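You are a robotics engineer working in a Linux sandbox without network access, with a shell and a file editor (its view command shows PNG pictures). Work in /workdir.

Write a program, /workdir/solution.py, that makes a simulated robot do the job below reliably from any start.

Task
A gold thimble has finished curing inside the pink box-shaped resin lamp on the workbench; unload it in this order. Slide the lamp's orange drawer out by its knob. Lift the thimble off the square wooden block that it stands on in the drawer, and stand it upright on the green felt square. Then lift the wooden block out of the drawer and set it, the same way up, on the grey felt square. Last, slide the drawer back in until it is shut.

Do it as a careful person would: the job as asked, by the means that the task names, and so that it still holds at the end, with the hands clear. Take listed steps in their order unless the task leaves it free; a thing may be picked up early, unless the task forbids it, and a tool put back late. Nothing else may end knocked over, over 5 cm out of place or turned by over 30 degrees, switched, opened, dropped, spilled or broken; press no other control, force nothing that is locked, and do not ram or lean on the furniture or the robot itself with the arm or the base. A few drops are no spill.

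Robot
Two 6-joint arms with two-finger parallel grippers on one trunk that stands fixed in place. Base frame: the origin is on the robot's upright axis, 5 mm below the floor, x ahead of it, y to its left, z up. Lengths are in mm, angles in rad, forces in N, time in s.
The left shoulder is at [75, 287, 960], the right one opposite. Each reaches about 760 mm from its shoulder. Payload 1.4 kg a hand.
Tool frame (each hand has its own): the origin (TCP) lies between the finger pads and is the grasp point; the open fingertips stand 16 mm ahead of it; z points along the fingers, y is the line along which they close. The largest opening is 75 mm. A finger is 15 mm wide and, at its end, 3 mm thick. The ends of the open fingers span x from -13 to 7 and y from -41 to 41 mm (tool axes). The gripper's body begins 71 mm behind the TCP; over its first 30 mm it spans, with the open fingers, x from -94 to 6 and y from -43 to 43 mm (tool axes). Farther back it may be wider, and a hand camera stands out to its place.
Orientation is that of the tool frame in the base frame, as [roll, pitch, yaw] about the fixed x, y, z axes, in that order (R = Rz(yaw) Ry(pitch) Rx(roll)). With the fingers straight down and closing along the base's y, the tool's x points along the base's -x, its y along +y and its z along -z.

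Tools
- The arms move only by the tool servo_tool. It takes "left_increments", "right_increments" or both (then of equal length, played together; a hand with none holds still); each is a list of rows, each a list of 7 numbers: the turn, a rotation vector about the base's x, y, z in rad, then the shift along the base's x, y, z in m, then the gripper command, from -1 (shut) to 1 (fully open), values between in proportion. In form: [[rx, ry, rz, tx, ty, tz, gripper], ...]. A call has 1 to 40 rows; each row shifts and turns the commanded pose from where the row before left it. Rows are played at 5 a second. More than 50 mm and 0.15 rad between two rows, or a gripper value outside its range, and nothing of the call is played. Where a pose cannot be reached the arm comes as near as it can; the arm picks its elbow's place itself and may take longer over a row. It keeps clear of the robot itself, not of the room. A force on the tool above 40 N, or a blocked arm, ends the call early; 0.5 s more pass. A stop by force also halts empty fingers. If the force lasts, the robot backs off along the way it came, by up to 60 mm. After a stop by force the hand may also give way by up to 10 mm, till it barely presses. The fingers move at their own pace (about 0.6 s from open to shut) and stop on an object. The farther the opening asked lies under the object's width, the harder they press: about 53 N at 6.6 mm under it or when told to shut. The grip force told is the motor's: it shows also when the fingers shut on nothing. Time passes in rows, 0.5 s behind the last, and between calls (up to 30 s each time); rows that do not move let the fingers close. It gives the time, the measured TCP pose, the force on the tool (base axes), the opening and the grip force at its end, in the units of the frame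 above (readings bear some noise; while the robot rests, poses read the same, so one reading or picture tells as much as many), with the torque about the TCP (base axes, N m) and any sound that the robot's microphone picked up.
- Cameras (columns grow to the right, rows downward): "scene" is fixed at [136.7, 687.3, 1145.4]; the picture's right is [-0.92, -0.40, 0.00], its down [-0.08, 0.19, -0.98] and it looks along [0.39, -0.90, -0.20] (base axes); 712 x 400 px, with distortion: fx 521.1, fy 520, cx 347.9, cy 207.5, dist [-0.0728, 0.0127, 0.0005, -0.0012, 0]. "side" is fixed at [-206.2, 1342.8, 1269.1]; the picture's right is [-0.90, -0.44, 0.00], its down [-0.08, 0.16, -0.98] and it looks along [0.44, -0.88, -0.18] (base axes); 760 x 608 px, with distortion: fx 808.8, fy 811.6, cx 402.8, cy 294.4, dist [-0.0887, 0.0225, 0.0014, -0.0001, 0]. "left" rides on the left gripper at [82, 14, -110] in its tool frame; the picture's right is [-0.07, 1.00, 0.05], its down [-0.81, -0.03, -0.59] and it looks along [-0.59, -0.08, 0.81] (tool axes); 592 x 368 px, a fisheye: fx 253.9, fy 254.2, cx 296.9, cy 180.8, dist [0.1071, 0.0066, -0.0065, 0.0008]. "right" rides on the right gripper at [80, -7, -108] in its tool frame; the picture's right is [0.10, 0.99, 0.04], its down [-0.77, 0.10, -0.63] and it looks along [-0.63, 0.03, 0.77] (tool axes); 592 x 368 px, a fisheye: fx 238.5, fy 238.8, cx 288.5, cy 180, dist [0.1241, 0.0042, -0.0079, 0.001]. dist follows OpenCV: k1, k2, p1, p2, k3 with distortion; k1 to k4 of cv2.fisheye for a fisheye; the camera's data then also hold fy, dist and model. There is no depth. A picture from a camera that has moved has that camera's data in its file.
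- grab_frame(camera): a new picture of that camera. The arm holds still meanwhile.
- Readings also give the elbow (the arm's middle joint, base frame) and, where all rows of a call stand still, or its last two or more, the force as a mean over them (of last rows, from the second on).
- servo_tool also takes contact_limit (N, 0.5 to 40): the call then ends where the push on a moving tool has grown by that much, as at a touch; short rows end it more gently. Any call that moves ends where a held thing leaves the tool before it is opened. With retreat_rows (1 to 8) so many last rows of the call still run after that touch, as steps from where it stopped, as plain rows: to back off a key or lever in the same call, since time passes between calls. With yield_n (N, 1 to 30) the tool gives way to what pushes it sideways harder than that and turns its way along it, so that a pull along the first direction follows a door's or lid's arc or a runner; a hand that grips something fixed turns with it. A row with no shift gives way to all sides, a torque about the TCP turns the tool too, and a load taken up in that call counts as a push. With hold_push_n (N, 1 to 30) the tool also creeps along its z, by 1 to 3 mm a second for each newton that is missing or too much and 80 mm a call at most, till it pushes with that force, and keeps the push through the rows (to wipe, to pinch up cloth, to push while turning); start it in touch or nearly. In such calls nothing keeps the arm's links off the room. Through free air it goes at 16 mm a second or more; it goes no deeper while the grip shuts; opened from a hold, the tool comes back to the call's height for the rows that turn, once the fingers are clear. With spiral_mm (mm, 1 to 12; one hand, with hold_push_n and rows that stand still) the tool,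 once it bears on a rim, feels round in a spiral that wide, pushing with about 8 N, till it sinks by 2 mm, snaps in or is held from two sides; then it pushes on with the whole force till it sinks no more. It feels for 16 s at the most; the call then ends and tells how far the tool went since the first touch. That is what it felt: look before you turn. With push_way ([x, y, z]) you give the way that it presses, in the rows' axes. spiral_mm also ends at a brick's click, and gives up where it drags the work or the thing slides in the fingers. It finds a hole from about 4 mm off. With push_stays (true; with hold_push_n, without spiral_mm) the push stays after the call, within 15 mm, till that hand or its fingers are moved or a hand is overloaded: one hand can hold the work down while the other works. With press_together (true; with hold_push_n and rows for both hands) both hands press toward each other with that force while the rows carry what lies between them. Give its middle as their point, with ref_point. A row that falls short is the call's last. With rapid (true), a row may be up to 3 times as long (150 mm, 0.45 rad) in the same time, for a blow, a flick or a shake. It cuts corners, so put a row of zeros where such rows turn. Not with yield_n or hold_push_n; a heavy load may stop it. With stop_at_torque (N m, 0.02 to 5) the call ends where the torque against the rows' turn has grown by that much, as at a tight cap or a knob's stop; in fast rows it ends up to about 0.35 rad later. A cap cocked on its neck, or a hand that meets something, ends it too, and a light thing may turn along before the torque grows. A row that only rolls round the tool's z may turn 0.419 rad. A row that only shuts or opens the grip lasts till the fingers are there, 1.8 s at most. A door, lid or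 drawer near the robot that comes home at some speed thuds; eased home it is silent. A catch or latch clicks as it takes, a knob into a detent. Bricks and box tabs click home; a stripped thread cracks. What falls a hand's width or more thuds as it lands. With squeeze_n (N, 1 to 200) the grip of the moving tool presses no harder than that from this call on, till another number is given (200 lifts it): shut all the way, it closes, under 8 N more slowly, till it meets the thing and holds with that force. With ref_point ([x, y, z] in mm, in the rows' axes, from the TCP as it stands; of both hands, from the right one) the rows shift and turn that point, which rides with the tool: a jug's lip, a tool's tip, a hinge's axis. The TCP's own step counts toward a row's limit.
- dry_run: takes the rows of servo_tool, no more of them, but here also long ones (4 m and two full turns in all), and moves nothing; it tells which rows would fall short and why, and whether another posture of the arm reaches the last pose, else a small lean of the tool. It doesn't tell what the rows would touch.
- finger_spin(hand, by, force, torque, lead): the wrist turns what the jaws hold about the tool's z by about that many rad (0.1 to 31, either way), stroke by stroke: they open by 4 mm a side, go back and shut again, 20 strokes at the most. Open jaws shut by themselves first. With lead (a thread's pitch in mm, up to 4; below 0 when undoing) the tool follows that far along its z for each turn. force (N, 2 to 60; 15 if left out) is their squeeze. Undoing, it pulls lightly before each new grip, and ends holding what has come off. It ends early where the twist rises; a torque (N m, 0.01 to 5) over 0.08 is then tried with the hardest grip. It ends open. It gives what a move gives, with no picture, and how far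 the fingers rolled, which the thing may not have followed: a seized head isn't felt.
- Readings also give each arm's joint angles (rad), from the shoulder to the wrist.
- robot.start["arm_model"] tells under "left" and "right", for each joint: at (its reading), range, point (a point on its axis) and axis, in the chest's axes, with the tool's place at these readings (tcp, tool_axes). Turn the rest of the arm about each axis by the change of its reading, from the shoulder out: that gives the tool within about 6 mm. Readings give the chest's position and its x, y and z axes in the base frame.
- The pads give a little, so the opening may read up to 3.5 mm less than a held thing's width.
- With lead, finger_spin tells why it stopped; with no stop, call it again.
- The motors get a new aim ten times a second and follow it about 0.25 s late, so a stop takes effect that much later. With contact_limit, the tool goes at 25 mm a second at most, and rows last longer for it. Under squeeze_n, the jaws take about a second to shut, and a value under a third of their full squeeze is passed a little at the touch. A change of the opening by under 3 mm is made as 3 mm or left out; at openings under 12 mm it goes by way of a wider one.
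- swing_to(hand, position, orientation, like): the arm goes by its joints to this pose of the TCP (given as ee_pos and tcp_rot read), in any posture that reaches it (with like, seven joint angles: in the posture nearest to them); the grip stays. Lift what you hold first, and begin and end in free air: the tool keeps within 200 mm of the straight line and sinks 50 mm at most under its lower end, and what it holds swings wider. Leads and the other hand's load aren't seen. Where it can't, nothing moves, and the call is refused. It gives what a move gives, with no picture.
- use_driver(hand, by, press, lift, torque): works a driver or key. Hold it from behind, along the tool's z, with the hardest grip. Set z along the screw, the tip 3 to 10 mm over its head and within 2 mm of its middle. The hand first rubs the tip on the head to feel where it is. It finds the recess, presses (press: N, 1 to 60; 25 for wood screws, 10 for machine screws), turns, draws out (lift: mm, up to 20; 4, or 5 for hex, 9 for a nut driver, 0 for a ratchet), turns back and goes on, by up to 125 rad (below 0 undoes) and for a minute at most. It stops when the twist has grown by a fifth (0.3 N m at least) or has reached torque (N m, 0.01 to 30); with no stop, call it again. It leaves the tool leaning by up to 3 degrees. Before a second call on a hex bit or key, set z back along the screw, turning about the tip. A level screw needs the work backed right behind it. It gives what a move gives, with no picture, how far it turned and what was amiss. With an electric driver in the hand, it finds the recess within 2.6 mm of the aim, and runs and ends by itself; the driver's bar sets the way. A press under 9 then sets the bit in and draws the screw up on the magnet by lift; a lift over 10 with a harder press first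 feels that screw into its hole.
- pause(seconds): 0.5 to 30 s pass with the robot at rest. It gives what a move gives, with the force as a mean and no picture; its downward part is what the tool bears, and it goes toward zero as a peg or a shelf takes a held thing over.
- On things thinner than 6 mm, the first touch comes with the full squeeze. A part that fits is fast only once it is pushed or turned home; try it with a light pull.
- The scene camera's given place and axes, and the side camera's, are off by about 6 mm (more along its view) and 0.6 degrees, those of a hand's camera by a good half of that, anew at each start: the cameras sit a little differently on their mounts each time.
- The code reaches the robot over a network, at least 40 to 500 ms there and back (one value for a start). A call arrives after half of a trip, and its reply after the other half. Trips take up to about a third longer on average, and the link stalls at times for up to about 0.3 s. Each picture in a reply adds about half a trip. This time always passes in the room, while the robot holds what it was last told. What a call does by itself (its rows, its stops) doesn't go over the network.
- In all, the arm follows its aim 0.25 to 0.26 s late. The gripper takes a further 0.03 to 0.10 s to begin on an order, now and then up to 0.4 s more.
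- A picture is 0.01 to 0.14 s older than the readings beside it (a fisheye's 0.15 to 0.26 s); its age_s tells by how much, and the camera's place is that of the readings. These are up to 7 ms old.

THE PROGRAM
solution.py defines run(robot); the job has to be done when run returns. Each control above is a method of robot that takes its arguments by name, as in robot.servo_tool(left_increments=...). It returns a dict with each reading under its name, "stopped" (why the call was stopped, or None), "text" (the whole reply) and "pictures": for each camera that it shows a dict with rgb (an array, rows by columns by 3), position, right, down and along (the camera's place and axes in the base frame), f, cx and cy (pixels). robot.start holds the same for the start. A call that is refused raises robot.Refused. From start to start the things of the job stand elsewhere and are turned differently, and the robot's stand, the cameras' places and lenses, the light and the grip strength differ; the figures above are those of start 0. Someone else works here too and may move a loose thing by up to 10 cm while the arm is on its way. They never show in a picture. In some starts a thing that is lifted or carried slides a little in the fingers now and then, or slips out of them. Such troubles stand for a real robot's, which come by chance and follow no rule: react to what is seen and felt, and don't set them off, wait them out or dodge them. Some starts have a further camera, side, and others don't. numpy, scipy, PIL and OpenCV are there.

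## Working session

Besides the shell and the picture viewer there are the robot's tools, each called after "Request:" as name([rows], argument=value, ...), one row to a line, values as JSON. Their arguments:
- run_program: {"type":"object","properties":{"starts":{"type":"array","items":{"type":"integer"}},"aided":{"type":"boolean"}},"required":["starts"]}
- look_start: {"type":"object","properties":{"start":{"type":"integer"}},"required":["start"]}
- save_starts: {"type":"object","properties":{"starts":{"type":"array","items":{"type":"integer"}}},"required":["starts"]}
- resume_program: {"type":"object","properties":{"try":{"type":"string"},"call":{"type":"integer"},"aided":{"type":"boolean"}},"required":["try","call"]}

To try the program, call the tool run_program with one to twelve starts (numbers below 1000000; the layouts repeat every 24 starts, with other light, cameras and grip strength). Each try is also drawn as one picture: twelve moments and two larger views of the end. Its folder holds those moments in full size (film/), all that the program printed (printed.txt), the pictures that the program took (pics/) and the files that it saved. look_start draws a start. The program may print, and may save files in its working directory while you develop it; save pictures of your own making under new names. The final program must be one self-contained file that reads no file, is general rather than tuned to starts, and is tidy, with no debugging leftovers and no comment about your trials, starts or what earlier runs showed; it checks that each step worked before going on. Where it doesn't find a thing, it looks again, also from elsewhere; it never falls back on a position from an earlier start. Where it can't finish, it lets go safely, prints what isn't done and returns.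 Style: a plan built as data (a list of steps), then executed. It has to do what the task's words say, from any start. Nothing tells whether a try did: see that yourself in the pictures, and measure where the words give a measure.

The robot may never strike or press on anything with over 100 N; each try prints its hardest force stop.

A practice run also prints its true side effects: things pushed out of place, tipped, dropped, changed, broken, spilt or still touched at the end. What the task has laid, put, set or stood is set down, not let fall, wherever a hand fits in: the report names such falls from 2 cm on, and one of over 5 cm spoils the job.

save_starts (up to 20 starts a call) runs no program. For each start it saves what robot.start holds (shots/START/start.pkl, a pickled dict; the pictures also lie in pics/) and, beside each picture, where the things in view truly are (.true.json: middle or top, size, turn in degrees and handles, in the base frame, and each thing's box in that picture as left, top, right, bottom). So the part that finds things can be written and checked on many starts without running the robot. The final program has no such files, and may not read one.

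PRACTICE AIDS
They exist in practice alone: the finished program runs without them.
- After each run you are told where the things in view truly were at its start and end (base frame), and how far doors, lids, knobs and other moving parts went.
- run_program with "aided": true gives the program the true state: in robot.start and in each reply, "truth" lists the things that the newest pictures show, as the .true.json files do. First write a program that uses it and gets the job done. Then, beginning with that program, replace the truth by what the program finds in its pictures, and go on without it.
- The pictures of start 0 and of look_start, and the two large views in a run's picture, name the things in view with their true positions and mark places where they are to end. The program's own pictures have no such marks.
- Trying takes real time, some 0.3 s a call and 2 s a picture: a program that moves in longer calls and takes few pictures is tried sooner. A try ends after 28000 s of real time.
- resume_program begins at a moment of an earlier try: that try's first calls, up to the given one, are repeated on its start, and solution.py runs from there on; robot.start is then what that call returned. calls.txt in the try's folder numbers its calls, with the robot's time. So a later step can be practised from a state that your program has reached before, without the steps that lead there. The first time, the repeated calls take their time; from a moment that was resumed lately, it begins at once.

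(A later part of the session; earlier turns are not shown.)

```bash
cd /workdir && ./build.sh && cat src/10_base.py src/30_arm.py src/40_scene.py
```

```text
1459 solution.py
"""Unload the resin lamp: drawer out, thimble onto the green felt, block onto the grey felt, drawer shut.

The hands' cameras guide every move: one Kalman filter lays models of the things on their outlines in the pictures,
and so learns both where the things are and how far each hand is off its readings. The lamp stands loose, so the left
hand steadies it while the right one works the drawer. The steps are listed in PLAN, at the end of this file.
"""

from functools import cached_property
from itertools import combinations, product

import cv2
import numpy as np
from scipy.ndimage import gaussian_filter1d, map_coordinates
from scipy.spatial.transform import Rotation

X, Y, Z = np.eye(3)
DEG = np.pi / 180


class Failed(Exception):
    """A step did not come about."""


# ---------------------------------------------------------------- geometry

def turn(vector):
    """Rotation matrix of a rotation vector."""
    return cv2.Rodrigues(np.asarray(vector, float))[0]


def turn_between(start, end):
    """Rotation vector, in base axes, that leads from one orientation to another."""
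    return Rotation.from_matrix(end @ start.T).as_rotvec()


def unit(vectors):
    return vectors / (np.linalg.norm(vectors, axis=-1, keepdims=True) + 1e-12)


def heading(vector):
    return np.arctan2(vector[1], vector[0]) / DEG


def hand_axes(pitch, yaw):
    """Tool axes with the fingers raised by pitch from straight down, pointing along yaw (degrees)."""
    return turn(Z * yaw * DEG) @ turn(-Y * pitch * DEG) @ np.diag([-1.0, 1.0, -1.0])


class Pose:
    """A frame; `@` chains it with another frame or applies it to points."""

    def __init__(self, position=(0, 0, 0), axes=np.eye(3)):
        self.position, self.axes = np.asarray(position, float), axes

    def __matmul__(self, other):
        if isinstance(other, Pose):
            return Pose(self @ other.position, self.axes @ other.axes)
        return np.asarray(other) @ self.axes.T + self.position

    def inverse(self):
        return Pose(-self.position @ self.axes, self.axes.T)

    def moved(self, shift):
        return Pose(self.position + shift, self.axes)

    def toward(self, other, share):
        return Pose(self.position + share * (other.position - self.position),
                    turn(share * turn_between(self.axes, other.axes)) @ self.axes)


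def lying(pose):
    return pose.axes[2, 2] < 0.7


def path(poses, stride):
    """Poses on the straight lines through these, at most `stride` mm (or stride / 300 rad) apart."""
    steps = poses[:1]
    for start, end in zip(poses, poses[1:]):
        length = max(np.linalg.norm(end.position - start.position),
                     300 * np.linalg.norm(turn_between(start.axes, end.axes)))
        steps += [start.toward(end, share) for share in np.linspace(0, 1, int(length / stride) + 2)[1:]]
    return steps


def corners(low, high):
    return np.array([[x, y, z] for x in (low[0], high[0]) for y in (low[1], high[1])
                     for z in (low[2], high[2])], float)


def lathe(profile, count=20):
    """Points of a body that is round about z, from (radius, height) pairs."""
    angles = np.arange(count) * 2 * np.pi / count
    return np.vstack([np.c_[r * np.cos(angles), r * np.sin(angles), np.full(count, h)] for r, h in profile])


def silhouette(points):
    """Indices of the points, given in a camera's axes, that go round a convex body's outline."""
    ahead = unit(unit(points).sum(0))
    side = unit(np.cross(ahead, Y))
    flat = points @ np.c_[side, np.cross(ahead, side)] / np.maximum(points @ ahead, 1)[:, None]
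    return cv2.convexHull((flat * 1000).astype(np.float32), clockwise=True, returnPoints=False)[:, 0]


# ---------------------------------------------------------------- arms

FRICTION_LAG = np.array([4, 3, 2, 6, 6, 3]) * 1e-3      # rad by which a moving joint trails its command
LAG_BY_REACH = np.array([0, 16, 10, 0, 0, 0]) * 1e-6    # more of that for each mm that the arm reaches out
STIFFNESS = np.array([80, 80, 80, 10, 10, 10]) * 1e3    # N mm per rad
MOST_LEAD = 0.68                                        # rad, over all joints, by which a command may press
WIDE_OPEN = 75


class Chain:
    """Kinematics of one arm."""

    def __init__(self, model, chest):
        self.used = [i for i, (low, high) in enumerate(model["range"]) if high > low]
        self.rest, self.limits = np.array(model["at"])[self.used], np.array(model["range"])[self.used].T
        self.points = chest @ np.array(model["point"])[self.used]
        self.axes = unit(np.array(model["axis"])[self.used]) @ chest.axes.T
        self.tool = chest @ Pose(model["tcp"], Rotation.from_matrix(np.array(model["tool_axes"]).T).as_matrix())

    def links(self, joints):
        """The tool's pose, and each joint's place and axis."""
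        link, points, axes = Pose(), [], []
        for point, axis, angle in zip(self.points, self.axes, joints - self.rest):
            points.append(link @ point)
            axes.append(link.axes @ axis)
            spin = turn(axis * angle)
            link = link @ Pose(point - spin @ point, spin)
        return link @ self.tool, np.array(points), np.array(axes)

    def pose(self, joints):
        return self.links(joints)[0]

    def solve(self, goal, joints=(0, 0.8, 1.2, 0.5, 1.57, 0)):
        """Joint angles that come nearest to a pose, and whether they reach it."""
        for _ in range(25):
            tool, points, axes = self.links(joints)
            miss = np.r_[goal.position - tool.position, 200 * turn_between(tool.axes, goal.axes)]
            if np.linalg.norm(miss) < 0.05:
                break
            slopes = np.c_[np.cross(axes, tool.position - points), 200 * axes]
            change = slopes @ np.linalg.solve(slopes.T @ slopes + 25 * np.eye(6), miss)
            joints = np.clip(joints + change * min(1, 0.4 / abs(change).max()), *self.limits)
        return joints, np.linalg.norm(miss) < 0.5


class Arm:
    """One arm as its motors read it. Its command leads the soft joints by their friction and load."""

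    def __init__(self, robot, name, readings):
        self.robot, self.name, self.readings = robot, name, readings
        self.side = 1 if name == "left" else -1
        chest = Pose(readings["chest position"], np.array(readings["chest axes"], float).T)
        self.chain = Chain(readings["arm_model"][name], chest)
        self.shoulder = self.chain.points[0]
        self.command, self.asked_opening, self.resting_joints = self.pose(), WIDE_OPEN, None
        self.camera_place = self.pose().inverse() @ readings["pictures"][name]["position"]

    def read(self, what):
        return np.array(self.readings[f"{self.name}_{what}"], float)

    def pose(self):
        return Pose(self.read("ee_pos"), Rotation.from_euler("xyz", self.read("tcp_rot")).as_matrix())

    def joints(self):
        return self.chain.solve(self.pose(), self.read("joint angles")[self.chain.used])[0]

    def play(self, commands, stride=40, **options):
        """Lead the command through these poses."""
        poses = path([self.command] + list(commands), stride)
        grip = 2 * self.asked_opening / WIDE_OPEN - 1
        rows = [np.r_[turn_between(a.axes, b.axes), (b.position - a.position) / 1000, grip].tolist()
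                for a, b in zip(poses, poses[1:])]
        for first in range(0, len(rows), 40):
            reply = self.robot.servo_tool(**{f"{self.name}_increments": rows[first:first + 40]}, **options)
            self.readings.update(reply)
            if reply["stopped"]:
                self.command = self.pose()
                raise Failed(reply["stopped"])
        self.command = poses[-1]

    def move(self, goals, stride):
        """Go through free air, in straight lines at `stride` mm a row, to where the joints read these angles."""
        joints, commands = self.joints(), []
        lag = self.chain.solve(self.command, joints)[0] - joints
        for goal in goals:
            line = path([self.chain.pose(joints), self.chain.pose(goal)], stride)
            for pose, blend in zip(line[1:], np.linspace(joints, goal, len(line))[1:]):
                onward = self.chain.solve(Pose(pose.position, self.chain.pose(blend).axes), blend)[0]
                most = FRICTION_LAG + LAG_BY_REACH * np.linalg.norm((pose.position - self.shoulder)[:2])
                lag, joints = np.clip(lag + 2.5 * (onward - joints), -most, most), onward
                commands.append(self.chain.pose(joints + lag))
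        self.resting_joints = None
        self.play(commands)
        if np.linalg.norm(self.pose().position - self.command.position) > 50:
            self.command = self.pose()
            raise Failed(f"the {self.name} hand has stopped short")

    def trim(self, joints):
        """Correct the reckoned command if a move through free air has ended far from these joint angles."""
        goal, pose = self.chain.pose(joints), self.pose()
        shift, spin = pose.position - goal.position, turn_between(goal.axes, pose.axes)
        if np.linalg.norm(shift) > 5 or np.linalg.norm(spin) > 1.5 * DEG:
            self.command = Pose(self.command.position + shift, turn(spin) @ self.command.axes)

    def press(self, force):
        """Let the fingertips, where they rest, bear on something with this force."""
        if self.resting_joints is None:
            self.resting_joints = self.joints()
        tool, points, axes = self.chain.links(self.resting_joints)
        lead = np.cross(axes, tool @ FINGERTIP - points) @ force / STIFFNESS
        strained = self.resting_joints + lead / max(1, abs(lead).sum() / MOST_LEAD)
        present = self.chain.solve(self.command, self.resting_joints)[0]
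        count = int(abs(strained - present).sum() / 0.07) + 2
        self.play(map(self.chain.pose, np.linspace(present, strained, count)[1:]))

    def grip(self, opening, **options):
        self.asked_opening = min(opening, WIDE_OPEN)
        self.play([self.command] * 5, **options)


# ---------------------------------------------------------------- where things are

PIXEL = 1 / 250    # rad
SUPPORTS = [("block", BLOCK), ("drawer", TRAY), ("green felt", PATCH), ("grey felt", PATCH), ("bench", BENCH)]
# Scores of a thing's outline: that call for a closer look, and that three views together have to reach.
GLIMPSED, FOUND = {"thimble": 0.375, "block": 0.225}, {"thimble": 0.5, "block": 0.33}
BLOCK_IN_PLACE = 0.3       # score at which the block counts as seen where it is expected
UPRIGHT_IN_DOUBT = 0.03    # score by which a thimble has to look more like lying than like standing
THIMBLE_POSTURES = [np.eye(3)] + [turn(Z * yaw * DEG) @ turn(Y * LYING_TILT * DEG) for yaw in range(0, 360, 20)]


class Belief:
    """A Gaussian over named groups of numbers (mm and degrees)."""

    def __init__(self, slots, mean, spread):
        self.slots, self.mean, self.spread = slots, mean, spread

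    @classmethod
    def of(cls, deviations):
        ends = np.cumsum([len(values) for values in deviations.values()])
        slots = dict(zip(deviations, np.split(np.arange(ends[-1]), ends[:-1])))
        return cls(slots, np.zeros(ends[-1]), np.diag(np.concatenate(list(deviations.values())) ** 2.0))

    def __getitem__(self, name):
        return self.mean[self.slots[name]]

    def deviations(self, name):
        return np.sqrt(np.diag(self.spread)[self.slots[name]])

    def at(self, mean):
        return Belief(self.slots, mean, self.spread)

    def reset(self, name, values, deviations):
        """This belief with one group set anew."""
        slot, mean, spread = self.slots[name], self.mean.copy(), self.spread.copy()
        spread[slot] = spread[:, slot] = 0
        mean[slot], spread[slot, slot] = values, np.square(deviations)
        return Belief(self.slots, mean, spread)

    def loosened(self, name, deviations):
        """This belief with one group less certain."""
        slot, spread = self.slots[name], self.spread.copy()
        spread[slot, slot] += np.square(deviations)
        return Belief(self.slots, self.mean, spread)


def edge_misses(shape, points, slopes, outline):
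    """Pair outline points with a shape's edges: their offsets and distances in pixels, and the offsets' slopes."""
    first, second = shape.edges(points)
    rays, outward = outline[:, 0], outline[:, 1]
    normals = np.cross(points[first], points[second])
    lengths = np.linalg.norm(normals, axis=1) + 1e-9
    normals /= lengths[:, None]
    offsets = rays @ normals.T
    beyond = np.maximum(rays @ np.cross(unit(points[first]), normals).T,
                        rays @ np.cross(normals, unit(points[second])).T).clip(0)
    gaps, skew = np.hypot(offsets, beyond) / PIXEL, 1 - outward @ normals.T
    edge = (gaps + 60 * (skew - 0.15).clip(0)).argmin(1)
    pairs = np.arange(len(rays)), edge
    rows = (np.einsum("spc,pc->ps", slopes[:, first[edge]], np.cross(points[second[edge]], rays))
            + np.einsum("spc,pc->ps", slopes[:, second[edge]], np.cross(rays, points[first[edge]])))
    return offsets[pairs] / PIXEL, gaps[pairs], rows / lengths[edge, None] / PIXEL


def fit(prior, groups, shape, seen, outline):
    """Kalman update that lays a shape on an outline. `seen` gives its points in the camera's axes for a belief.

    Returns the new belief, how many outline points agree with it, and how surprising it is.
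    """
    free = np.concatenate([prior.slots[name] for name in groups])
    firmness = np.linalg.inv(prior.spread[np.ix_(free, free)])
    carry = prior.spread[:, free] @ firmness
    change = np.zeros(len(free))
    for tolerances in ((30, 20), (12, 8, 5), (4, 3, 2), (1.5, 1.5, 1.5)):
        base, mean = change, prior.mean + carry @ change
        points = seen(prior.at(mean))
        slopes = np.array([(seen(prior.at(mean + 0.01 * nudge)) - points) / 0.01 for nudge in np.eye(len(mean))[free]])
        for tolerance in tolerances:
            offsets, gaps, rows = edge_misses(shape, points + np.tensordot(change - base, slopes, 1), slopes, outline)
            weights = 1 / (1 + (gaps / tolerance) ** 2) ** 2 / (tolerance * max(1.5, len(outline) / 50))
            total = firmness + rows.T @ (rows * weights[:, None])
            change = change - np.linalg.solve(total, firmness @ change + rows.T @ (weights * offsets))
    spread = prior.spread + carry @ (np.linalg.inv(total) - prior.spread[np.ix_(free, free)]) @ carry.T
    belief = Belief(prior.slots, prior.mean + carry @ change, (spread + spread.T) / 2)
    return belief, int((gaps < 1.3).sum()), change @ firmness @ change


class Scene:
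    """Where the things are, and how far each hand and its camera are off their readings."""

    PLAY = [0.12, 0.12, 0.12, 0.25, 0.35, 0.35]
    ANYWHERE = [150, 150, 40]

    def __init__(self, robot, arms):
        self.robot, self.arms = robot, arms
        deviations = {"bench": [40], "lamp": self.ANYWHERE, "slide": [1], "green felt": self.ANYWHERE,
                      "grey felt": self.ANYWHERE, "block": [2, 2, 0.5, 0.1, 0.1, 2],
                      "thimble": [6, 6, 0.5, 0.1, 0.1, 0.1], "thimble size": [6, 6]}
        for name in arms:
            deviations.update({f"{name} joints": [1, 2.5, 2.5, 2.5, 2.5, 3.5], f"{name} sag": [1, 1, 1],
                               f"{name} play": self.PLAY, f"{name} mount": [3, 2.5, 3, 0.35, 0.35, 0.35]})
        self.belief = Belief.of(deviations)
        self.belief.mean[self.belief.slots["bench"]] = robot.start["chest position"][2] - 100
        self.carrier = {"thimble": "drawer", "block": "drawer"}
        self.seat = {"thimble": Pose(NEST + Z * BLOCK[1][2]), "block": Pose(NEST)}
        self.found, self.lost = set(), set()
        self.looked_from = {name: arm.joints() for name, arm in arms.items()}

    @property
    def slide(self):
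        return self.belief["slide"][0]

    def joint_error(self, arm, joints, belief):
        points = arm.chain.links(joints)[1]
        levers = np.linalg.norm((points[5] - points[1:4])[:, :2], axis=1) / 300
        sag = np.r_[0, belief[f"{arm.name} sag"] * levers, 0, 0]
        return (belief[f"{arm.name} joints"] + belief[f"{arm.name} play"] + sag) * DEG

    def joints_for(self, arm, goal, elbow_bend):
        """What the joints have to read for the hand to be truly at a pose; None if that is too near their limits."""
        true, reached = arm.chain.solve(goal)
        joints = true - self.joint_error(arm, true - self.joint_error(arm, true, self.belief), self.belief)
        spare = np.minimum(joints - arm.chain.limits[0], arm.chain.limits[1] - joints).min()
        return joints if reached and joints[2] > elbow_bend and spare > elbow_bend - 0.38 else None

    def pose(self, name, belief=None, joints=None):
        """The frame of a thing or a hand."""
        belief = belief or self.belief
        if name in self.arms:
            arm = self.arms[name]
            joints = arm.joints() if joints is None else joints
            return arm.chain.pose(joints + self.joint_error(arm, joints, belief))
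        if name == "bench":
            return Pose(Z * belief["bench"])
        if name == "drawer":
            return self.pose("lamp", belief) @ Pose(-X * belief["slide"])
        values = belief[name]
        if name in self.carrier:
            seat, carrier = self.seat[name], self.pose(self.carrier[name], belief, joints)
            return carrier @ Pose(seat.position + values[:3], turn(values[3:] * DEG) @ seat.axes)
        return Pose(np.r_[values[:2], belief["bench"]], turn(Z * values[2] * DEG))

    def relative(self, name, frame):
        return self.pose(frame).inverse() @ self.pose(name)

    def groups(self, name):
        """The groups of the belief that the frame of a thing or a hand hangs on."""
        if name in self.arms:
            return [f"{name} {part}" for part in ("joints", "sag", "play", "mount")]
        if name in self.carrier:
            return [name, "thimble size"] + self.groups(self.carrier[name])
        return ["bench", "lamp", "slide"] if name == "drawer" else ["bench", name]

    def put(self, name, carrier, pose, deviations):
        """From now on the thing rides, at this pose, with a hand or the drawer, or rests on the bench."""
        self.carrier[name], self.seat[name] = carrier, self.pose(carrier).inverse() @ pose
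        self.belief = self.belief.reset(name, 0, deviations)

    def loosen(self, name, deviations):
        self.belief = self.belief.loosened(name, deviations)

    def landing(self, name, origin, ray, height):
        """Where a ray meets the middle of a thing that rests on something, and what carries the thing there."""
        for support, (low, high) in SUPPORTS:
            frame = self.pose(support)
            spot = origin + ray * (frame.position[2] + high[2] + height - origin[2]) / min(ray[2], -1e-3)
            local = (frame.inverse() @ spot)[:2]
            if support != name and (local > low[:2]).all() and (local < high[:2]).all():
                break
        return spot, "drawer" if "drawer" in (support, self.carrier.get(support)) else "bench"

    def look(self, arm):
        """Take a picture with a hand's camera and learn from it."""
        view = View(self, arm, Picture(self.robot.grab_frame(camera=arm.name)["pictures"][arm.name], arm.pose()))
        self.belief = self.belief.reset(f"{arm.name} play", 0, self.PLAY)
        self.loosen(f"{arm.name} joints", 0.3 * np.sqrt(abs(view.joints - self.looked_from[arm.name])))
        self.looked_from[arm.name] = view.joints
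        for name in ("lamp", "green felt", "grey felt"):
            self.loosen(name, [0.7, 0.7, 0.2])
        for name, carrier in self.carrier.items():
            self.loosen(name, [1.5, 0.3, 1.5, 1, 3, 1] if carrier in self.arms else [0.5, 0.5, 0, 0, 0, 0.5])
        self.loosen("slide", 0.5)
        view.learn()
        self.found |= view.sighted
        return view


class View:
    """One picture's evidence about the scene."""

    def __init__(self, scene, arm, picture):
        self.scene, self.arm, self.picture, self.joints = scene, arm, picture, arm.joints()
        self.sighted = set()
        self.drawer = None    # its frame in the camera's axes, which ties this view to others

    def mount(self, belief):
        error, mount = belief[f"{self.arm.name} mount"], self.picture.mount
        return Pose(mount.position + error[:3], turn(error[3:] * DEG) @ mount.axes)

    def camera(self, belief):
        return self.scene.pose(self.arm.name, belief, self.joints) @ self.mount(belief)

    def seen(self, name, belief, points=None, pose=None):
        """Points of a thing in the camera's axes."""
        points = SHAPES[name].points if points is None else points
        if name == "thimble":
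            points = points * (1 + belief["thimble size"][[0, 0, 1]] / 100)
        return self.camera(belief).inverse() @ (pose or self.scene.pose(name, belief, self.joints)) @ points

    def around(self, name, margin):
        """Mask of the picture within a margin (mm) of where a thing should be."""
        points = SHAPES[name].points
        box = corners(points.min(0) - margin, points.max(0) + margin)
        return self.picture.covered(self.seen(name, self.scene.belief, box))

    def match(self, name, outline, prior=None, least=20, share=0.5):
        """Take an outline for this thing if it fits, and learn from it."""
        if len(outline) < least:
            return False
        groups = dict.fromkeys(self.scene.groups(self.arm.name) + self.scene.groups(name))
        belief, agreeing, surprise = fit(prior or self.scene.belief, groups, SHAPES[name],
                                         lambda belief: self.seen(name, belief), outline)
        good = agreeing >= max(least, share * len(outline)) and surprise < 45
        if good:
            self.scene.belief = belief
            self.sighted.add(name)
        return good

    def spot(self, outline, height):
        """Where an outline's middle is if it is at this height over the bench; None if that is out of the work area."""
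        camera = self.camera(self.scene.belief)
        ray = camera.axes @ outline[:, 0].sum(0)
        if ray[2] < 0:
            spot = camera.position + ray * (self.scene.belief["bench"][0] + height - camera.position[2]) / ray[2]
            if 250 < spot[0] < 850 and abs(spot[1]) < 480:
                return spot
        return None

    def locate(self, name, group, outlines, height, share):
        """Find a thing that stands on the bench: where it was, or else wherever it is now."""
        scene, outlines = self.scene, list(outlines)
        if name in scene.found and any(self.match(name, outline) for outline in outlines):
            return True
        for outline in outlines:
            spot = self.spot(outline, height)
            if spot is not None:
                start = scene.belief[group] + np.r_[(spot - scene.pose(name).position)[:2], 0]
                prior = scene.belief.reset(group, start, scene.ANYWHERE).loosened("slide", 10 * (name == "drawer"))
                if self.match(name, outline, prior, 26, share):
                    return True
        return False

    def learn_mount(self):
        """Correct the camera's place on the hand by the outline of the empty fingers."""
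        opening = self.arm.read("grip_width")
        if opening < 30 or self.arm.asked_opening < 30:
            return
        shape, scene = fingers(opening), self.scene
        points = self.mount(scene.belief).inverse() @ shape.points
        near = grown(np.any([self.picture.covered(half) for half in np.split(points, 2)], 0), 14)
        outline = self.picture.outline(self.picture.dark, ~near, holes=True)
        if len(outline) > 60:
            belief, agreeing, surprise = fit(scene.belief, [f"{self.arm.name} mount"], shape,
                                             lambda belief: self.mount(belief).inverse() @ shape.points, outline)
            if agreeing > 90 and surprise < 45:
                scene.belief = belief

    def thimble_guesses(self, near, radius):
        """For each posture, how well the thimble's outline shows round a gold patch near a place, and its pose."""
        scene, picture, camera = self.scene, self.picture, self.camera(self.scene.belief)

        def posed(pixel, axes):
            middle = scene.landing("thimble", camera.position, camera.axes @ picture.rays(pixel)[0], 9.5)[0]
            return Pose(middle - 9.5 * axes[:, 2], axes)

        def guess(pixel, axes):
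            score, shift = picture.best_rim(self.seen("thimble", scene.belief, pose=posed(pixel, axes)))
            pose = posed(pixel + shift, axes)
            return score + UPRIGHT_IN_DOUBT * (not lying(pose)), pose

        patches = [[(0, None)] * len(THIMBLE_POSTURES)]
        for region in regions(closed(picture.gold, 3), 40):
            pixel = np.argwhere(region).mean(0)[::-1].copy()
            upright = posed(pixel, np.eye(3))
            if np.linalg.norm(upright.position - near) < 3 * radius:
                cover = picture.covered(self.seen("thimble", scene.belief, pose=upright))
                if (cover & region).sum() > 0.25 * (cover | region).sum():
                    patches.append([guess(pixel, axes) for axes in THIMBLE_POSTURES])
        return max(patches, key=lambda guesses: max(score for score, _ in guesses))

    def block_scores(self, positions, axes):
        to_camera = self.drawer @ self.scene.pose("drawer").inverse()
        return self.picture.block_scores(to_camera @ positions, to_camera.axes @ axes)

    def block_guess(self, pose, deviations, count, others=()):
        """How well the block's edges show at best near a pose, in this view and any others, and its pose there."""
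        to_lamp, random = self.scene.pose("lamp").inverse(), np.random.default_rng(0)
        changes = random.normal(size=(count, 6)) * deviations
        for step in (4, 2.5, 1.5, 0.8, 0.4, 0):
            positions = pose.position + changes[:, :3]
            axes = Rotation.from_rotvec(changes[:, 3:] * DEG).as_matrix() @ pose.axes
            scores = np.mean([view.block_scores(positions, axes) for view in (self, *others)], 0)
            scores *= (to_lamp @ positions)[:, 0] < HOUSING[0][0]
            best = np.argsort(0.004 * ((changes / deviations) ** 2).sum(1) - scores)[:40]
            guess = scores[best[0]], Pose(positions[best[0]], axes[best[0]])
            changes = changes[best].repeat(20, 0) + random.normal(size=(800, 6)) * np.minimum(step, deviations / 2)
        return guess

    def guesses(self, name, near, radius, others=()):
        """(Score, pose) for each posture, upright first, that a thing may have within about this radius of a place."""
        if name == "thimble":
            return self.thimble_guesses(near, radius)
        foot = Pose(self.scene.landing(name, near, -Z, 1)[0])
        return [self.block_guess(foot, np.array([radius, radius, min(radius / 15, 4), 2, 2, 90]), 400 * radius, others)]

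    def shows_upright(self, name):
        """Whether a thing is seen where it should be, and looks upright."""
        scores = [score for score, _ in self.guesses(name, self.scene.pose(name).position, 8)]
        return name in self.sighted and np.argmax(scores) == 0

    def learn_block(self, hidden):
        deviations = np.hypot(self.scene.belief.deviations("block"), [2, 2, 1, 0.3, 0.3, 1])
        score, pose = self.block_guess(self.scene.pose("block"), deviations, 800)
        if score > BLOCK_IN_PLACE:
            region = self.picture.covered(self.seen("block", self.scene.belief, pose=pose))
            self.match("block", self.picture.outline(region, hidden), least=12)

    def learn(self):
        scene, picture = self.scene, self.picture
        self.learn_mount()
        self.locate("drawer", "lamp", picture.drawers(), KNOB[2], share=0.65)
        for name in ("green felt", "grey felt"):
            self.locate(name, name, picture.felts(name, self.around("block", 3)), PATCH[1][2], share=0.78)
        if "drawer" in self.sighted | scene.found:
            any(self.match("lamp", outline, least=12) for outline in picture.displays(self.around("lamp", 40)))
        hidden = picture.dark | grown(picture.orange, 3)
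        in_the_open = ["bench"] + ["drawer"] * bool(scene.slide > 60)
        if scene.carrier["thimble"] in in_the_open + [self.arm.name] and "thimble" not in scene.lost:
            near = self.around("thimble", 8)
            for region in regions(picture.gold & near, 40, 1):
                self.match("thimble", picture.outline(region, hidden | ~near, channels=[2]), least=12)
        self.drawer = self.camera(scene.belief).inverse() @ scene.pose("drawer")
        if scene.carrier["block"] in in_the_open and "block" not in scene.lost:
            self.learn_block(hidden | self.around("thimble", 2))


def likeliest(guesses):
    return max(guesses, key=lambda guess: guess[0])


def common_block(views, near):
    """The one guess at the block that suits all these views best; in a single view other boxes look like it."""
    places = [near] + [likeliest(view.guesses("block", near, 50))[1].position for view in views]
    return likeliest(views[0].guesses("block", place, 15, views[1:])[0] for place in places)
```

```bash
cd /workdir && cat src/15_shapes.py src/20_picture.py; cat ends.py; cat summ.py
```

```text
# ---------------------------------------------------------------- shapes (mm)

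class Shape:
    """Convex parts whose outlines bound a colour region; the last `holes` of them lie outside it."""

    def __init__(self, *parts, holes=0):
        self.points = np.vstack(parts)
        self.parts = np.split(np.arange(len(self.points)), np.cumsum([len(part) for part in parts])[:-1])
        self.senses = [1] * (len(parts) - holes) + [-1] * holes

    def edges(self, seen):
        """Start and end indices of the outline's edges, for the points as a camera sees them."""
        loops = [part[silhouette(seen[part])][::sense] for part, sense in zip(self.parts, self.senses)]
        return np.concatenate(loops), np.concatenate([np.roll(loop, -1) for loop in loops])


# The lamp's frame lies on the bench under the shut drawer's knob, x into the lamp, y to the left.
# The drawer's frame slides with the knob. Every other thing's frame is the middle of its foot.
KNOB = np.array([1.4, 0, 34.3])
NEST = np.array([76, 0, 13.0])
NEST_RIM_WIDTH = 65
FRONT_PLATE = ([21.5, -71.2, 8.2], [23.7, 71.2, 58.4])
HOUSING = ([25, -91, 0], [187, 91, 90])
BLOCK = ([-25, -25, 0], [25, 25, 24])
TRAY = ([22, -72, 7], [160, 72, 13])
PATCH = ([-39, -39, 0], [39, 39, 6])
BENCH = ([250, -500, -50], [850, 500, 0])
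LYING_TILT = 99    # degrees from upright, of the tapered thimble on its side
FINGERTIP = np.array([6.0, 0, 16])
FINGER_OUTLINE = np.array([[-34.1, 0, -21.6], [-6.7, 0, 14.8], [4.9, 0, 16], [5.8, 2.6, 16],
                           [6.3, 7.3, -12.2], [6.3, 14.3, -29]])
BLOCK_EDGES = np.array([np.linspace(a, b, 11)[1::2] for a, b in combinations(corners(*BLOCK), 2)
                        if (a != b).sum() == 1])
BLOCK_INSIDE = np.mgrid[-20:21:20, -20:21:20, 4:21:16].reshape(3, -1).T
ARC = np.c_[np.cos(np.arange(-75, 76, 25) * DEG), np.sin(np.arange(-75, 76, 25) * DEG)]
FELT = Shape(corners([-39, -39, 0], [39, 39, 4]), corners([-39, -39, 3.9], [39, 39, 4]))
SHAPES = {
    "drawer": Shape(corners(*FRONT_PLATE), lathe(ARC * (11.1, 6.2))[:, [2, 0, 1]] + KNOB,
                    lathe([(6.5, 18), (6.5, 20)])[:, [2, 0, 1]] + KNOB, holes=2),
    "lamp": Shape(corners([26.4, 22.5, 67.9], [26.5, 57.8, 82.9])),
    "green felt": FELT,
    "grey felt": FELT,
    "thimble": Shape(lathe([(9.3, 0), (9.5, 1.5), (6.9, 18.5), (4.5, 20.8), (1.5, 22.4)])),
    "block": Shape(corners(*BLOCK)),
}


def fingers(opening):
    sides = [(FINGER_OUTLINE + Y * opening / 2) * (1, side, 1) for side in (1, -1)]
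    return Shape(*[line[i:i + 2] for line in sides for i in range(len(line) - 1)])


# ---------------------------------------------------------------- pictures

def grown(mask, by):
    kernel = cv2.getStructuringElement(cv2.MORPH_ELLIPSE, (2 * by + 1, 2 * by + 1))
    return cv2.dilate(mask.view(np.uint8), kernel).view(bool)


def closed(mask, by):
    return ~grown(~grown(mask, by), by)


def regions(mask, least, most=12):
    """The largest connected parts of a mask."""
    _, labels, stats, _ = cv2.connectedComponentsWithStats(mask.view(np.uint8), connectivity=4)
    areas = stats[1:, cv2.CC_STAT_AREA]
    return [labels == i + 1 for i in np.argsort(-areas)[:most] if areas[i] >= least]


def octant(along):
    """Which of eight directions, over half a turn, a line in a picture runs in."""
    return (np.arctan2(along[..., 1], along[..., 0]) * 8 / np.pi).round().astype(int) % 8


class Picture:
    """A frame of a hand's fisheye camera. It gives outlines: rays to edge points with their outward ways."""

    def __init__(self, data, tool):
        axes = Rotation.from_matrix(np.array([data["right"], data["down"], data["along"]], float).T).as_matrix()
        self.mount = tool.inverse() @ Pose(data["position"], axes)
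        self.lens = np.array([[data["f"], 0, data["cx"]], [0, data["fy"], data["cy"]], [0, 0, 1]], float)
        self.dist = np.array(data["dist"], float)
        self.rgb = cv2.GaussianBlur(np.asarray(data["rgb"], np.float32), (0, 0), 0.7)
        self.light = self.rgb.mean(2)
        hues = -np.diff(np.log(self.rgb + 6), axis=2)
        lit = hues[self.light >= np.median(self.light) / 2 + 10]
        white = np.median(lit[abs(lit[:, 1] - np.percentile(lit[:, 1], 12)) < 0.08], 0)
        self.red, self.yellow = red, yellow = np.moveaxis(hues - white, 2, 0)
        self.wood = (self.light > 40) & (abs(red - 0.17) < 0.15) & (abs(yellow - 0.45) < 0.28)
        wood_red, wood_yellow, self.bright = np.median(np.dstack([red, yellow, self.light])[self.wood], 0)
        self.dark = (self.light < 0.5 * self.bright) & (abs(red - 0.08) < 0.3) & (abs(yellow - 0.15) < 0.35)
        self.orange = closed((red > 0.38) & (yellow > 0.1) & (red + yellow > 0.75), 2)
        rich = (yellow > wood_yellow + 0.26) & (red > -0.1) & (red < 0.45)
        warm = red > 0.03 + wood_red / 2 + 0.085 * yellow
        self.gold, self.lemon = rich & warm, rich & ~warm
        self.add_mirroring_gold(rich)

    def add_mirroring_gold(self, rich):
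        """On the felt's yellow dot the gold takes on the dot's hue, but stays duller."""
        glow = self.rgb[..., 1] - self.rgb[..., 2]
        for region in regions(rich, 100):
            if self.lemon[region].mean() > 0.3:
                dull = region & (self.gold | (glow < 0.72 * np.percentile(glow[region & self.lemon], 75)))
                self.gold |= closed(~closed(~dull, 2), 7) & region

    def pixels(self, points):
        """Pixels of points that are given in the camera's axes."""
        off = np.hypot(points[:, 0], points[:, 1]) + 1e-9
        angle = np.arctan2(off, points[:, 2])
        radius = angle * np.polyval(np.r_[self.dist[::-1], 1], np.minimum(angle, 1.4) ** 2)
        return points[:, :2] * (radius / off)[:, None] @ self.lens[:2, :2] + self.lens[:2, 2]

    def rays(self, pixels):
        """Unit rays, in the camera's axes, through pixels."""
        flat = cv2.fisheye.undistortPoints(pixels.reshape(-1, 1, 2), self.lens, self.dist).reshape(-1, 2)
        return unit(np.c_[flat, np.ones(len(flat))])

    def covered(self, points):
        """Mask of what a convex body, given in the camera's axes, covers."""
        mask = np.zeros(self.light.shape, np.uint8)
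        loop = points[silhouette(points)]
        rim = np.vstack([loop + share * (np.roll(loop, 1, 0) - loop) for share in (0, 0.25, 0.5, 0.75)])
        if rim[:, 2].min() > 0:
            cv2.fillConvexPoly(mask, cv2.convexHull(self.pixels(rim).round().astype(np.int32)), 1)
        return mask.view(bool)

    def outline(self, mask, hidden, holes=False, channels=(0, 1, 2)):
        """Sub-pixel outline of a region, without the points next to something that may hide it."""
        found = [np.zeros((0, 2, 3))]
        steps = np.arange(-3, 3.01, 0.5)
        mode = cv2.RETR_LIST if holes else cv2.RETR_EXTERNAL
        for contour in cv2.findContours(mask.astype(np.uint8), mode, cv2.CHAIN_APPROX_NONE)[0]:
            if len(contour) < 14:
                continue
            points = gaussian_filter1d(contour[:, 0].astype(float), 1.5, axis=0, mode="wrap")
            along = unit(np.roll(points, -1, 0) - np.roll(points, 1, 0))[::2]
            points, outward = points[::2], np.c_[-along[:, 1], along[:, 0]]
            probes = (points[:, None] + outward[:, None] * steps[:, None]).transpose(2, 0, 1)[::-1]
            colour = np.stack([map_coordinates(self.rgb[..., c], probes, order=1, mode="nearest")
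                               for c in channels], -1)
            change = colour[:, -1] - colour[:, 0]
            slope = np.maximum(np.einsum("psc,pc->ps", np.diff(colour, axis=1), unit(change)), 0) ** 3
            shift = slope @ (steps[1:] - 0.25) / (slope.sum(1) + 1e-9)
            keep = (np.sqrt((change ** 2).mean(1)) > 8) & (abs(shift) < 2.2)
            keep &= (points > 3).all(1) & (points + 4 < mask.shape[::-1]).all(1)
            keep &= map_coordinates(hidden.view(np.uint8), probes[:, :, -1], order=0, mode="nearest") == 0
            points = points + outward * shift[:, None]
            rays = self.rays(points)
            found.append(np.stack([rays, unit(self.rays(points + outward) - rays)], 1)[keep])
        return np.vstack(found)

    @cached_property
    def creases(self):
        """For eight directions, how plainly an edge runs that way through each pixel, from 0 to 1."""
        down, right = np.gradient(cv2.GaussianBlur(np.log(self.rgb + 10), (0, 0), 0.8), axis=(0, 1))
        slopes = np.array([np.sqrt(((down * np.cos(angle) - right * np.sin(angle)) ** 2).mean(2))
                           for angle in np.arange(8) * np.pi / 8])
        excess = (slopes - np.roll(slopes, 4, 0)).clip(0)
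        return excess / (excess + 0.03)

    def block_scores(self, positions, axes):
        """For poses of the block in the camera's axes, how plainly its edges show around wooden faces."""
        points = positions[:, None] + np.vstack([BLOCK_EDGES.reshape(-1, 3), BLOCK_INSIDE]) @ axes.transpose(0, 2, 1)
        pixels = self.pixels(points.reshape(-1, 3)).reshape(len(points), -1, 2)
        framed = pixels.clip(0, np.array(self.light.shape[::-1]) - 1)
        columns, rows = np.moveaxis(framed.round().astype(int), 2, 0)
        directions = octant(np.gradient(pixels[:, :60].reshape(-1, 12, 5, 2), axis=2).reshape(-1, 60, 2))
        edges, hidden = (rows[:, :60], columns[:, :60]), grown(self.orange | self.dark, 2)
        strengths = np.where(hidden[edges], 0.2, self.creases[(directions, *edges)]).reshape(-1, 12, 5).mean(2)
        eye, middles = -np.einsum("nc,nca->na", positions, axes), BLOCK_EDGES.mean(1)
        facing = ((eye[:, None] - middles) * np.round(middles - middles.mean(0)) > 0).any(2)
        wooden = (self.wood | self.gold | self.orange)[rows[:, 60:], columns[:, 60:]].mean(1)
        return (strengths * facing).sum(1) / facing.sum(1).clip(1) * wooden * (framed == pixels).all((1, 2))

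    def best_rim(self, points):
        """How plainly a convex body's outline shows at best near its place, and the shift in pixels to there."""
        loop = self.pixels(points[silhouette(points)])
        way = np.linalg.norm(loop - np.roll(loop, 1, 0), axis=1).cumsum()
        rim = np.array([np.interp(np.arange(36) * way[-1] / 36, way, values, period=way[-1]) for values in loop.T]).T
        shifts = np.mgrid[-13:14, -13:14].reshape(2, -1).T * way[-1] / 180
        columns, rows = (rim + shifts[:, None]).transpose(2, 0, 1)
        directions = np.tile(octant(np.roll(rim, -1, 0) - np.roll(rim, 1, 0)), (len(shifts), 1))
        scores = map_coordinates(self.creases, [directions, rows, columns], order=1).mean(1)
        return scores.max(), shifts[scores.argmax()]

    def stained(self, face):
        """Whether small stains show about the middle of a flat face, whose frame is given in the camera's axes."""
        pixels = self.pixels(face @ np.mgrid[-20:21, -20:21, 0:1].reshape(3, -1).T)
        blue = np.log(map_coordinates(self.rgb[..., 2], pixels.T[::-1], order=1, mode="nearest") + 6).reshape(41, 41)
        spots = cv2.GaussianBlur(blue, (0, 0), 4) - cv2.GaussianBlur(blue, (0, 0), 1.5)
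        return spots[10:-10, 10:-10].max() > 0.027

    def felts(self, name, hidden):
        """Outlines that may be the green or the grey felt: a coloured dot ringed by that cloth."""
        if name == "green felt":
            dots, cloth, dimmest = self.lemon, (self.red < -0.15) & (self.yellow > 0.1), 0.2
        else:
            dots = (self.red > 0.45) & (self.yellow < -0.12)
            cloth, dimmest = (abs(self.red) < 0.2) & (abs(self.yellow) < 0.17), 0.42
        for dot in regions(dots, 30):
            ring = grown(dot, 4) & ~grown(dot, 2)
            if cloth[ring].mean() < 0.4:
                continue
            level = np.median(self.light[ring & cloth])
            whole = cloth & (self.light > 0.55 * level) & (self.light < 1.5 * level) | grown(dot, 2)
            for region in regions(whole, 40):
                if level > dimmest * self.bright and region[dot].any():
                    yield self.outline(region, hidden | self.dark | self.gold | self.orange)

    def displays(self, near):
        """Outlines that may be the lamp's display: a cyan digit on black."""
        digit = (self.red < -0.2) & (self.yellow < 0.02) & (self.light > 0.6 * self.bright)
        whole = (self.light < 0.55 * self.bright) & (self.red + self.yellow < -0.12) | grown(digit, 2)
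        for region in regions(whole & near, 60, 3):
            if 0.02 < digit[region].mean() < 0.4:
                yield self.outline(region, self.dark)

    def drawers(self):
        """Outlines that may be the drawer's orange front, which a finger may cut in two."""
        for region in regions(self.orange, 200, 4):
            joined = [part for part in regions(self.orange, 60) if (part & grown(region, 25)).any()]
            yield self.outline(np.any(joined, 0), self.dark, holes=True)


# montage of the last close views of each try of a run: thimble (3rd-last look-down) and block
import sys,glob,json,numpy as np,cv2
from PIL import Image,ImageDraw
tiles=[]
for d in sorted(glob.glob(f'runs/{sys.argv[1]}_*')):
    ps=sorted(glob.glob(d+'/pics/*.png'))
    row=[]
    for p,kind in ((ps[-3],'g'),(ps[-1],'p')):
        im=np.array(Image.open(p).convert('RGB')).astype(float);r,g,b=np.moveaxis(np.log(im+6),2,0)
        m=((g-r>0.15)&(g-b>0.25)) if kind=='g' else None
        if kind=='g':
            n,l,s,c=cv2.connectedComponentsWithStats(m.astype(np.uint8));k=[i for i in range(1,n) if s[i,4]>800];
            k=min(k,key=lambda i:np.hypot(*(c[i]-(296,180)))) if k else None
            cx,cy=c[k] if k else (296,180)
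        else: cx,cy=296,115
        h=60 if kind=="g" else 75
        row.append(Image.open(p).convert('RGB').crop((int(cx-h),int(cy-h),int(cx+h),int(cy+h))).resize((200,200),Image.LANCZOS))
    f=Image.open(sorted(glob.glob(d+'/film/*.png'))[-1]).convert('RGB');W,H=f.size
    row.append(f.crop((int(W*.15),int(H*.40),int(W*.65),int(H*.90))).resize((356,200),Image.LANCZOS))
    t=Image.new('RGB',(756,200));x=0
    for r in row:t.paste(r,(x,0));x+=r.size[0]
    ImageDraw.Draw(t).text((3,3),d[-4:],fill='white');tiles.append(t)
M=Image.new('RGB',(756*2,200*((len(tiles)+1)//2)))
for i,t in enumerate(tiles):M.paste(t,(756*(i%2),200*(i//2)))
M.save('m.png')
import json,glob,sys,pickle,numpy as np
from scipy.spatial.transform import Rotation as Rot
def load(s):
    th={}
    for f in glob.glob(f'shots/{s}/pics/*.true.json'):
        for t in json.load(open(f))['things']:
            th[(t['name'],tuple(t['centre']))]=t
    return list(th.values()),pickle.load(open(f'shots/{s}/start.pkl','rb'))
if __name__=='__main__':
  for s in sys.argv[1:]:
    th,d=load(s)
    tr=[t for t in th if t['name']=='resin lamp tray'][0]
    fe=sorted([t for t in th if t['name']=='felt patch'],key=lambda t:t['centre'][1])
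    tb=[t['size'] for t in th if t['name']=='thimble']
    bl=[(t['size'],np.subtract(t['centre'],tr['centre']).tolist()) for t in th if t['name']=='printing block']
    cams=[]
    for h in('left','right'):
        R=Rot.from_euler('xyz',d[h+'_tcp_rot']).as_matrix();p=d['pictures'][h]
        cams.append((R.T@(p['position']-d[h+'_ee_pos'])).round().astype(int).tolist()+[round(np.degrees(np.arctan2(-(R.T@p['along'])[0],(R.T@p['along'])[2])))])
    print(s,[int(v) for v in tr['handles'][0]],tr['axis'][1],tr['now'],[[int(v) for v in f['centre'][:2]] for f in fe],tb,cams,[int(v) for v in d['left_ee_pos']+d['right_ee_pos']],'side' in d['pictures'],[b for b in bl if b[0]!=[50,50,24]])
```

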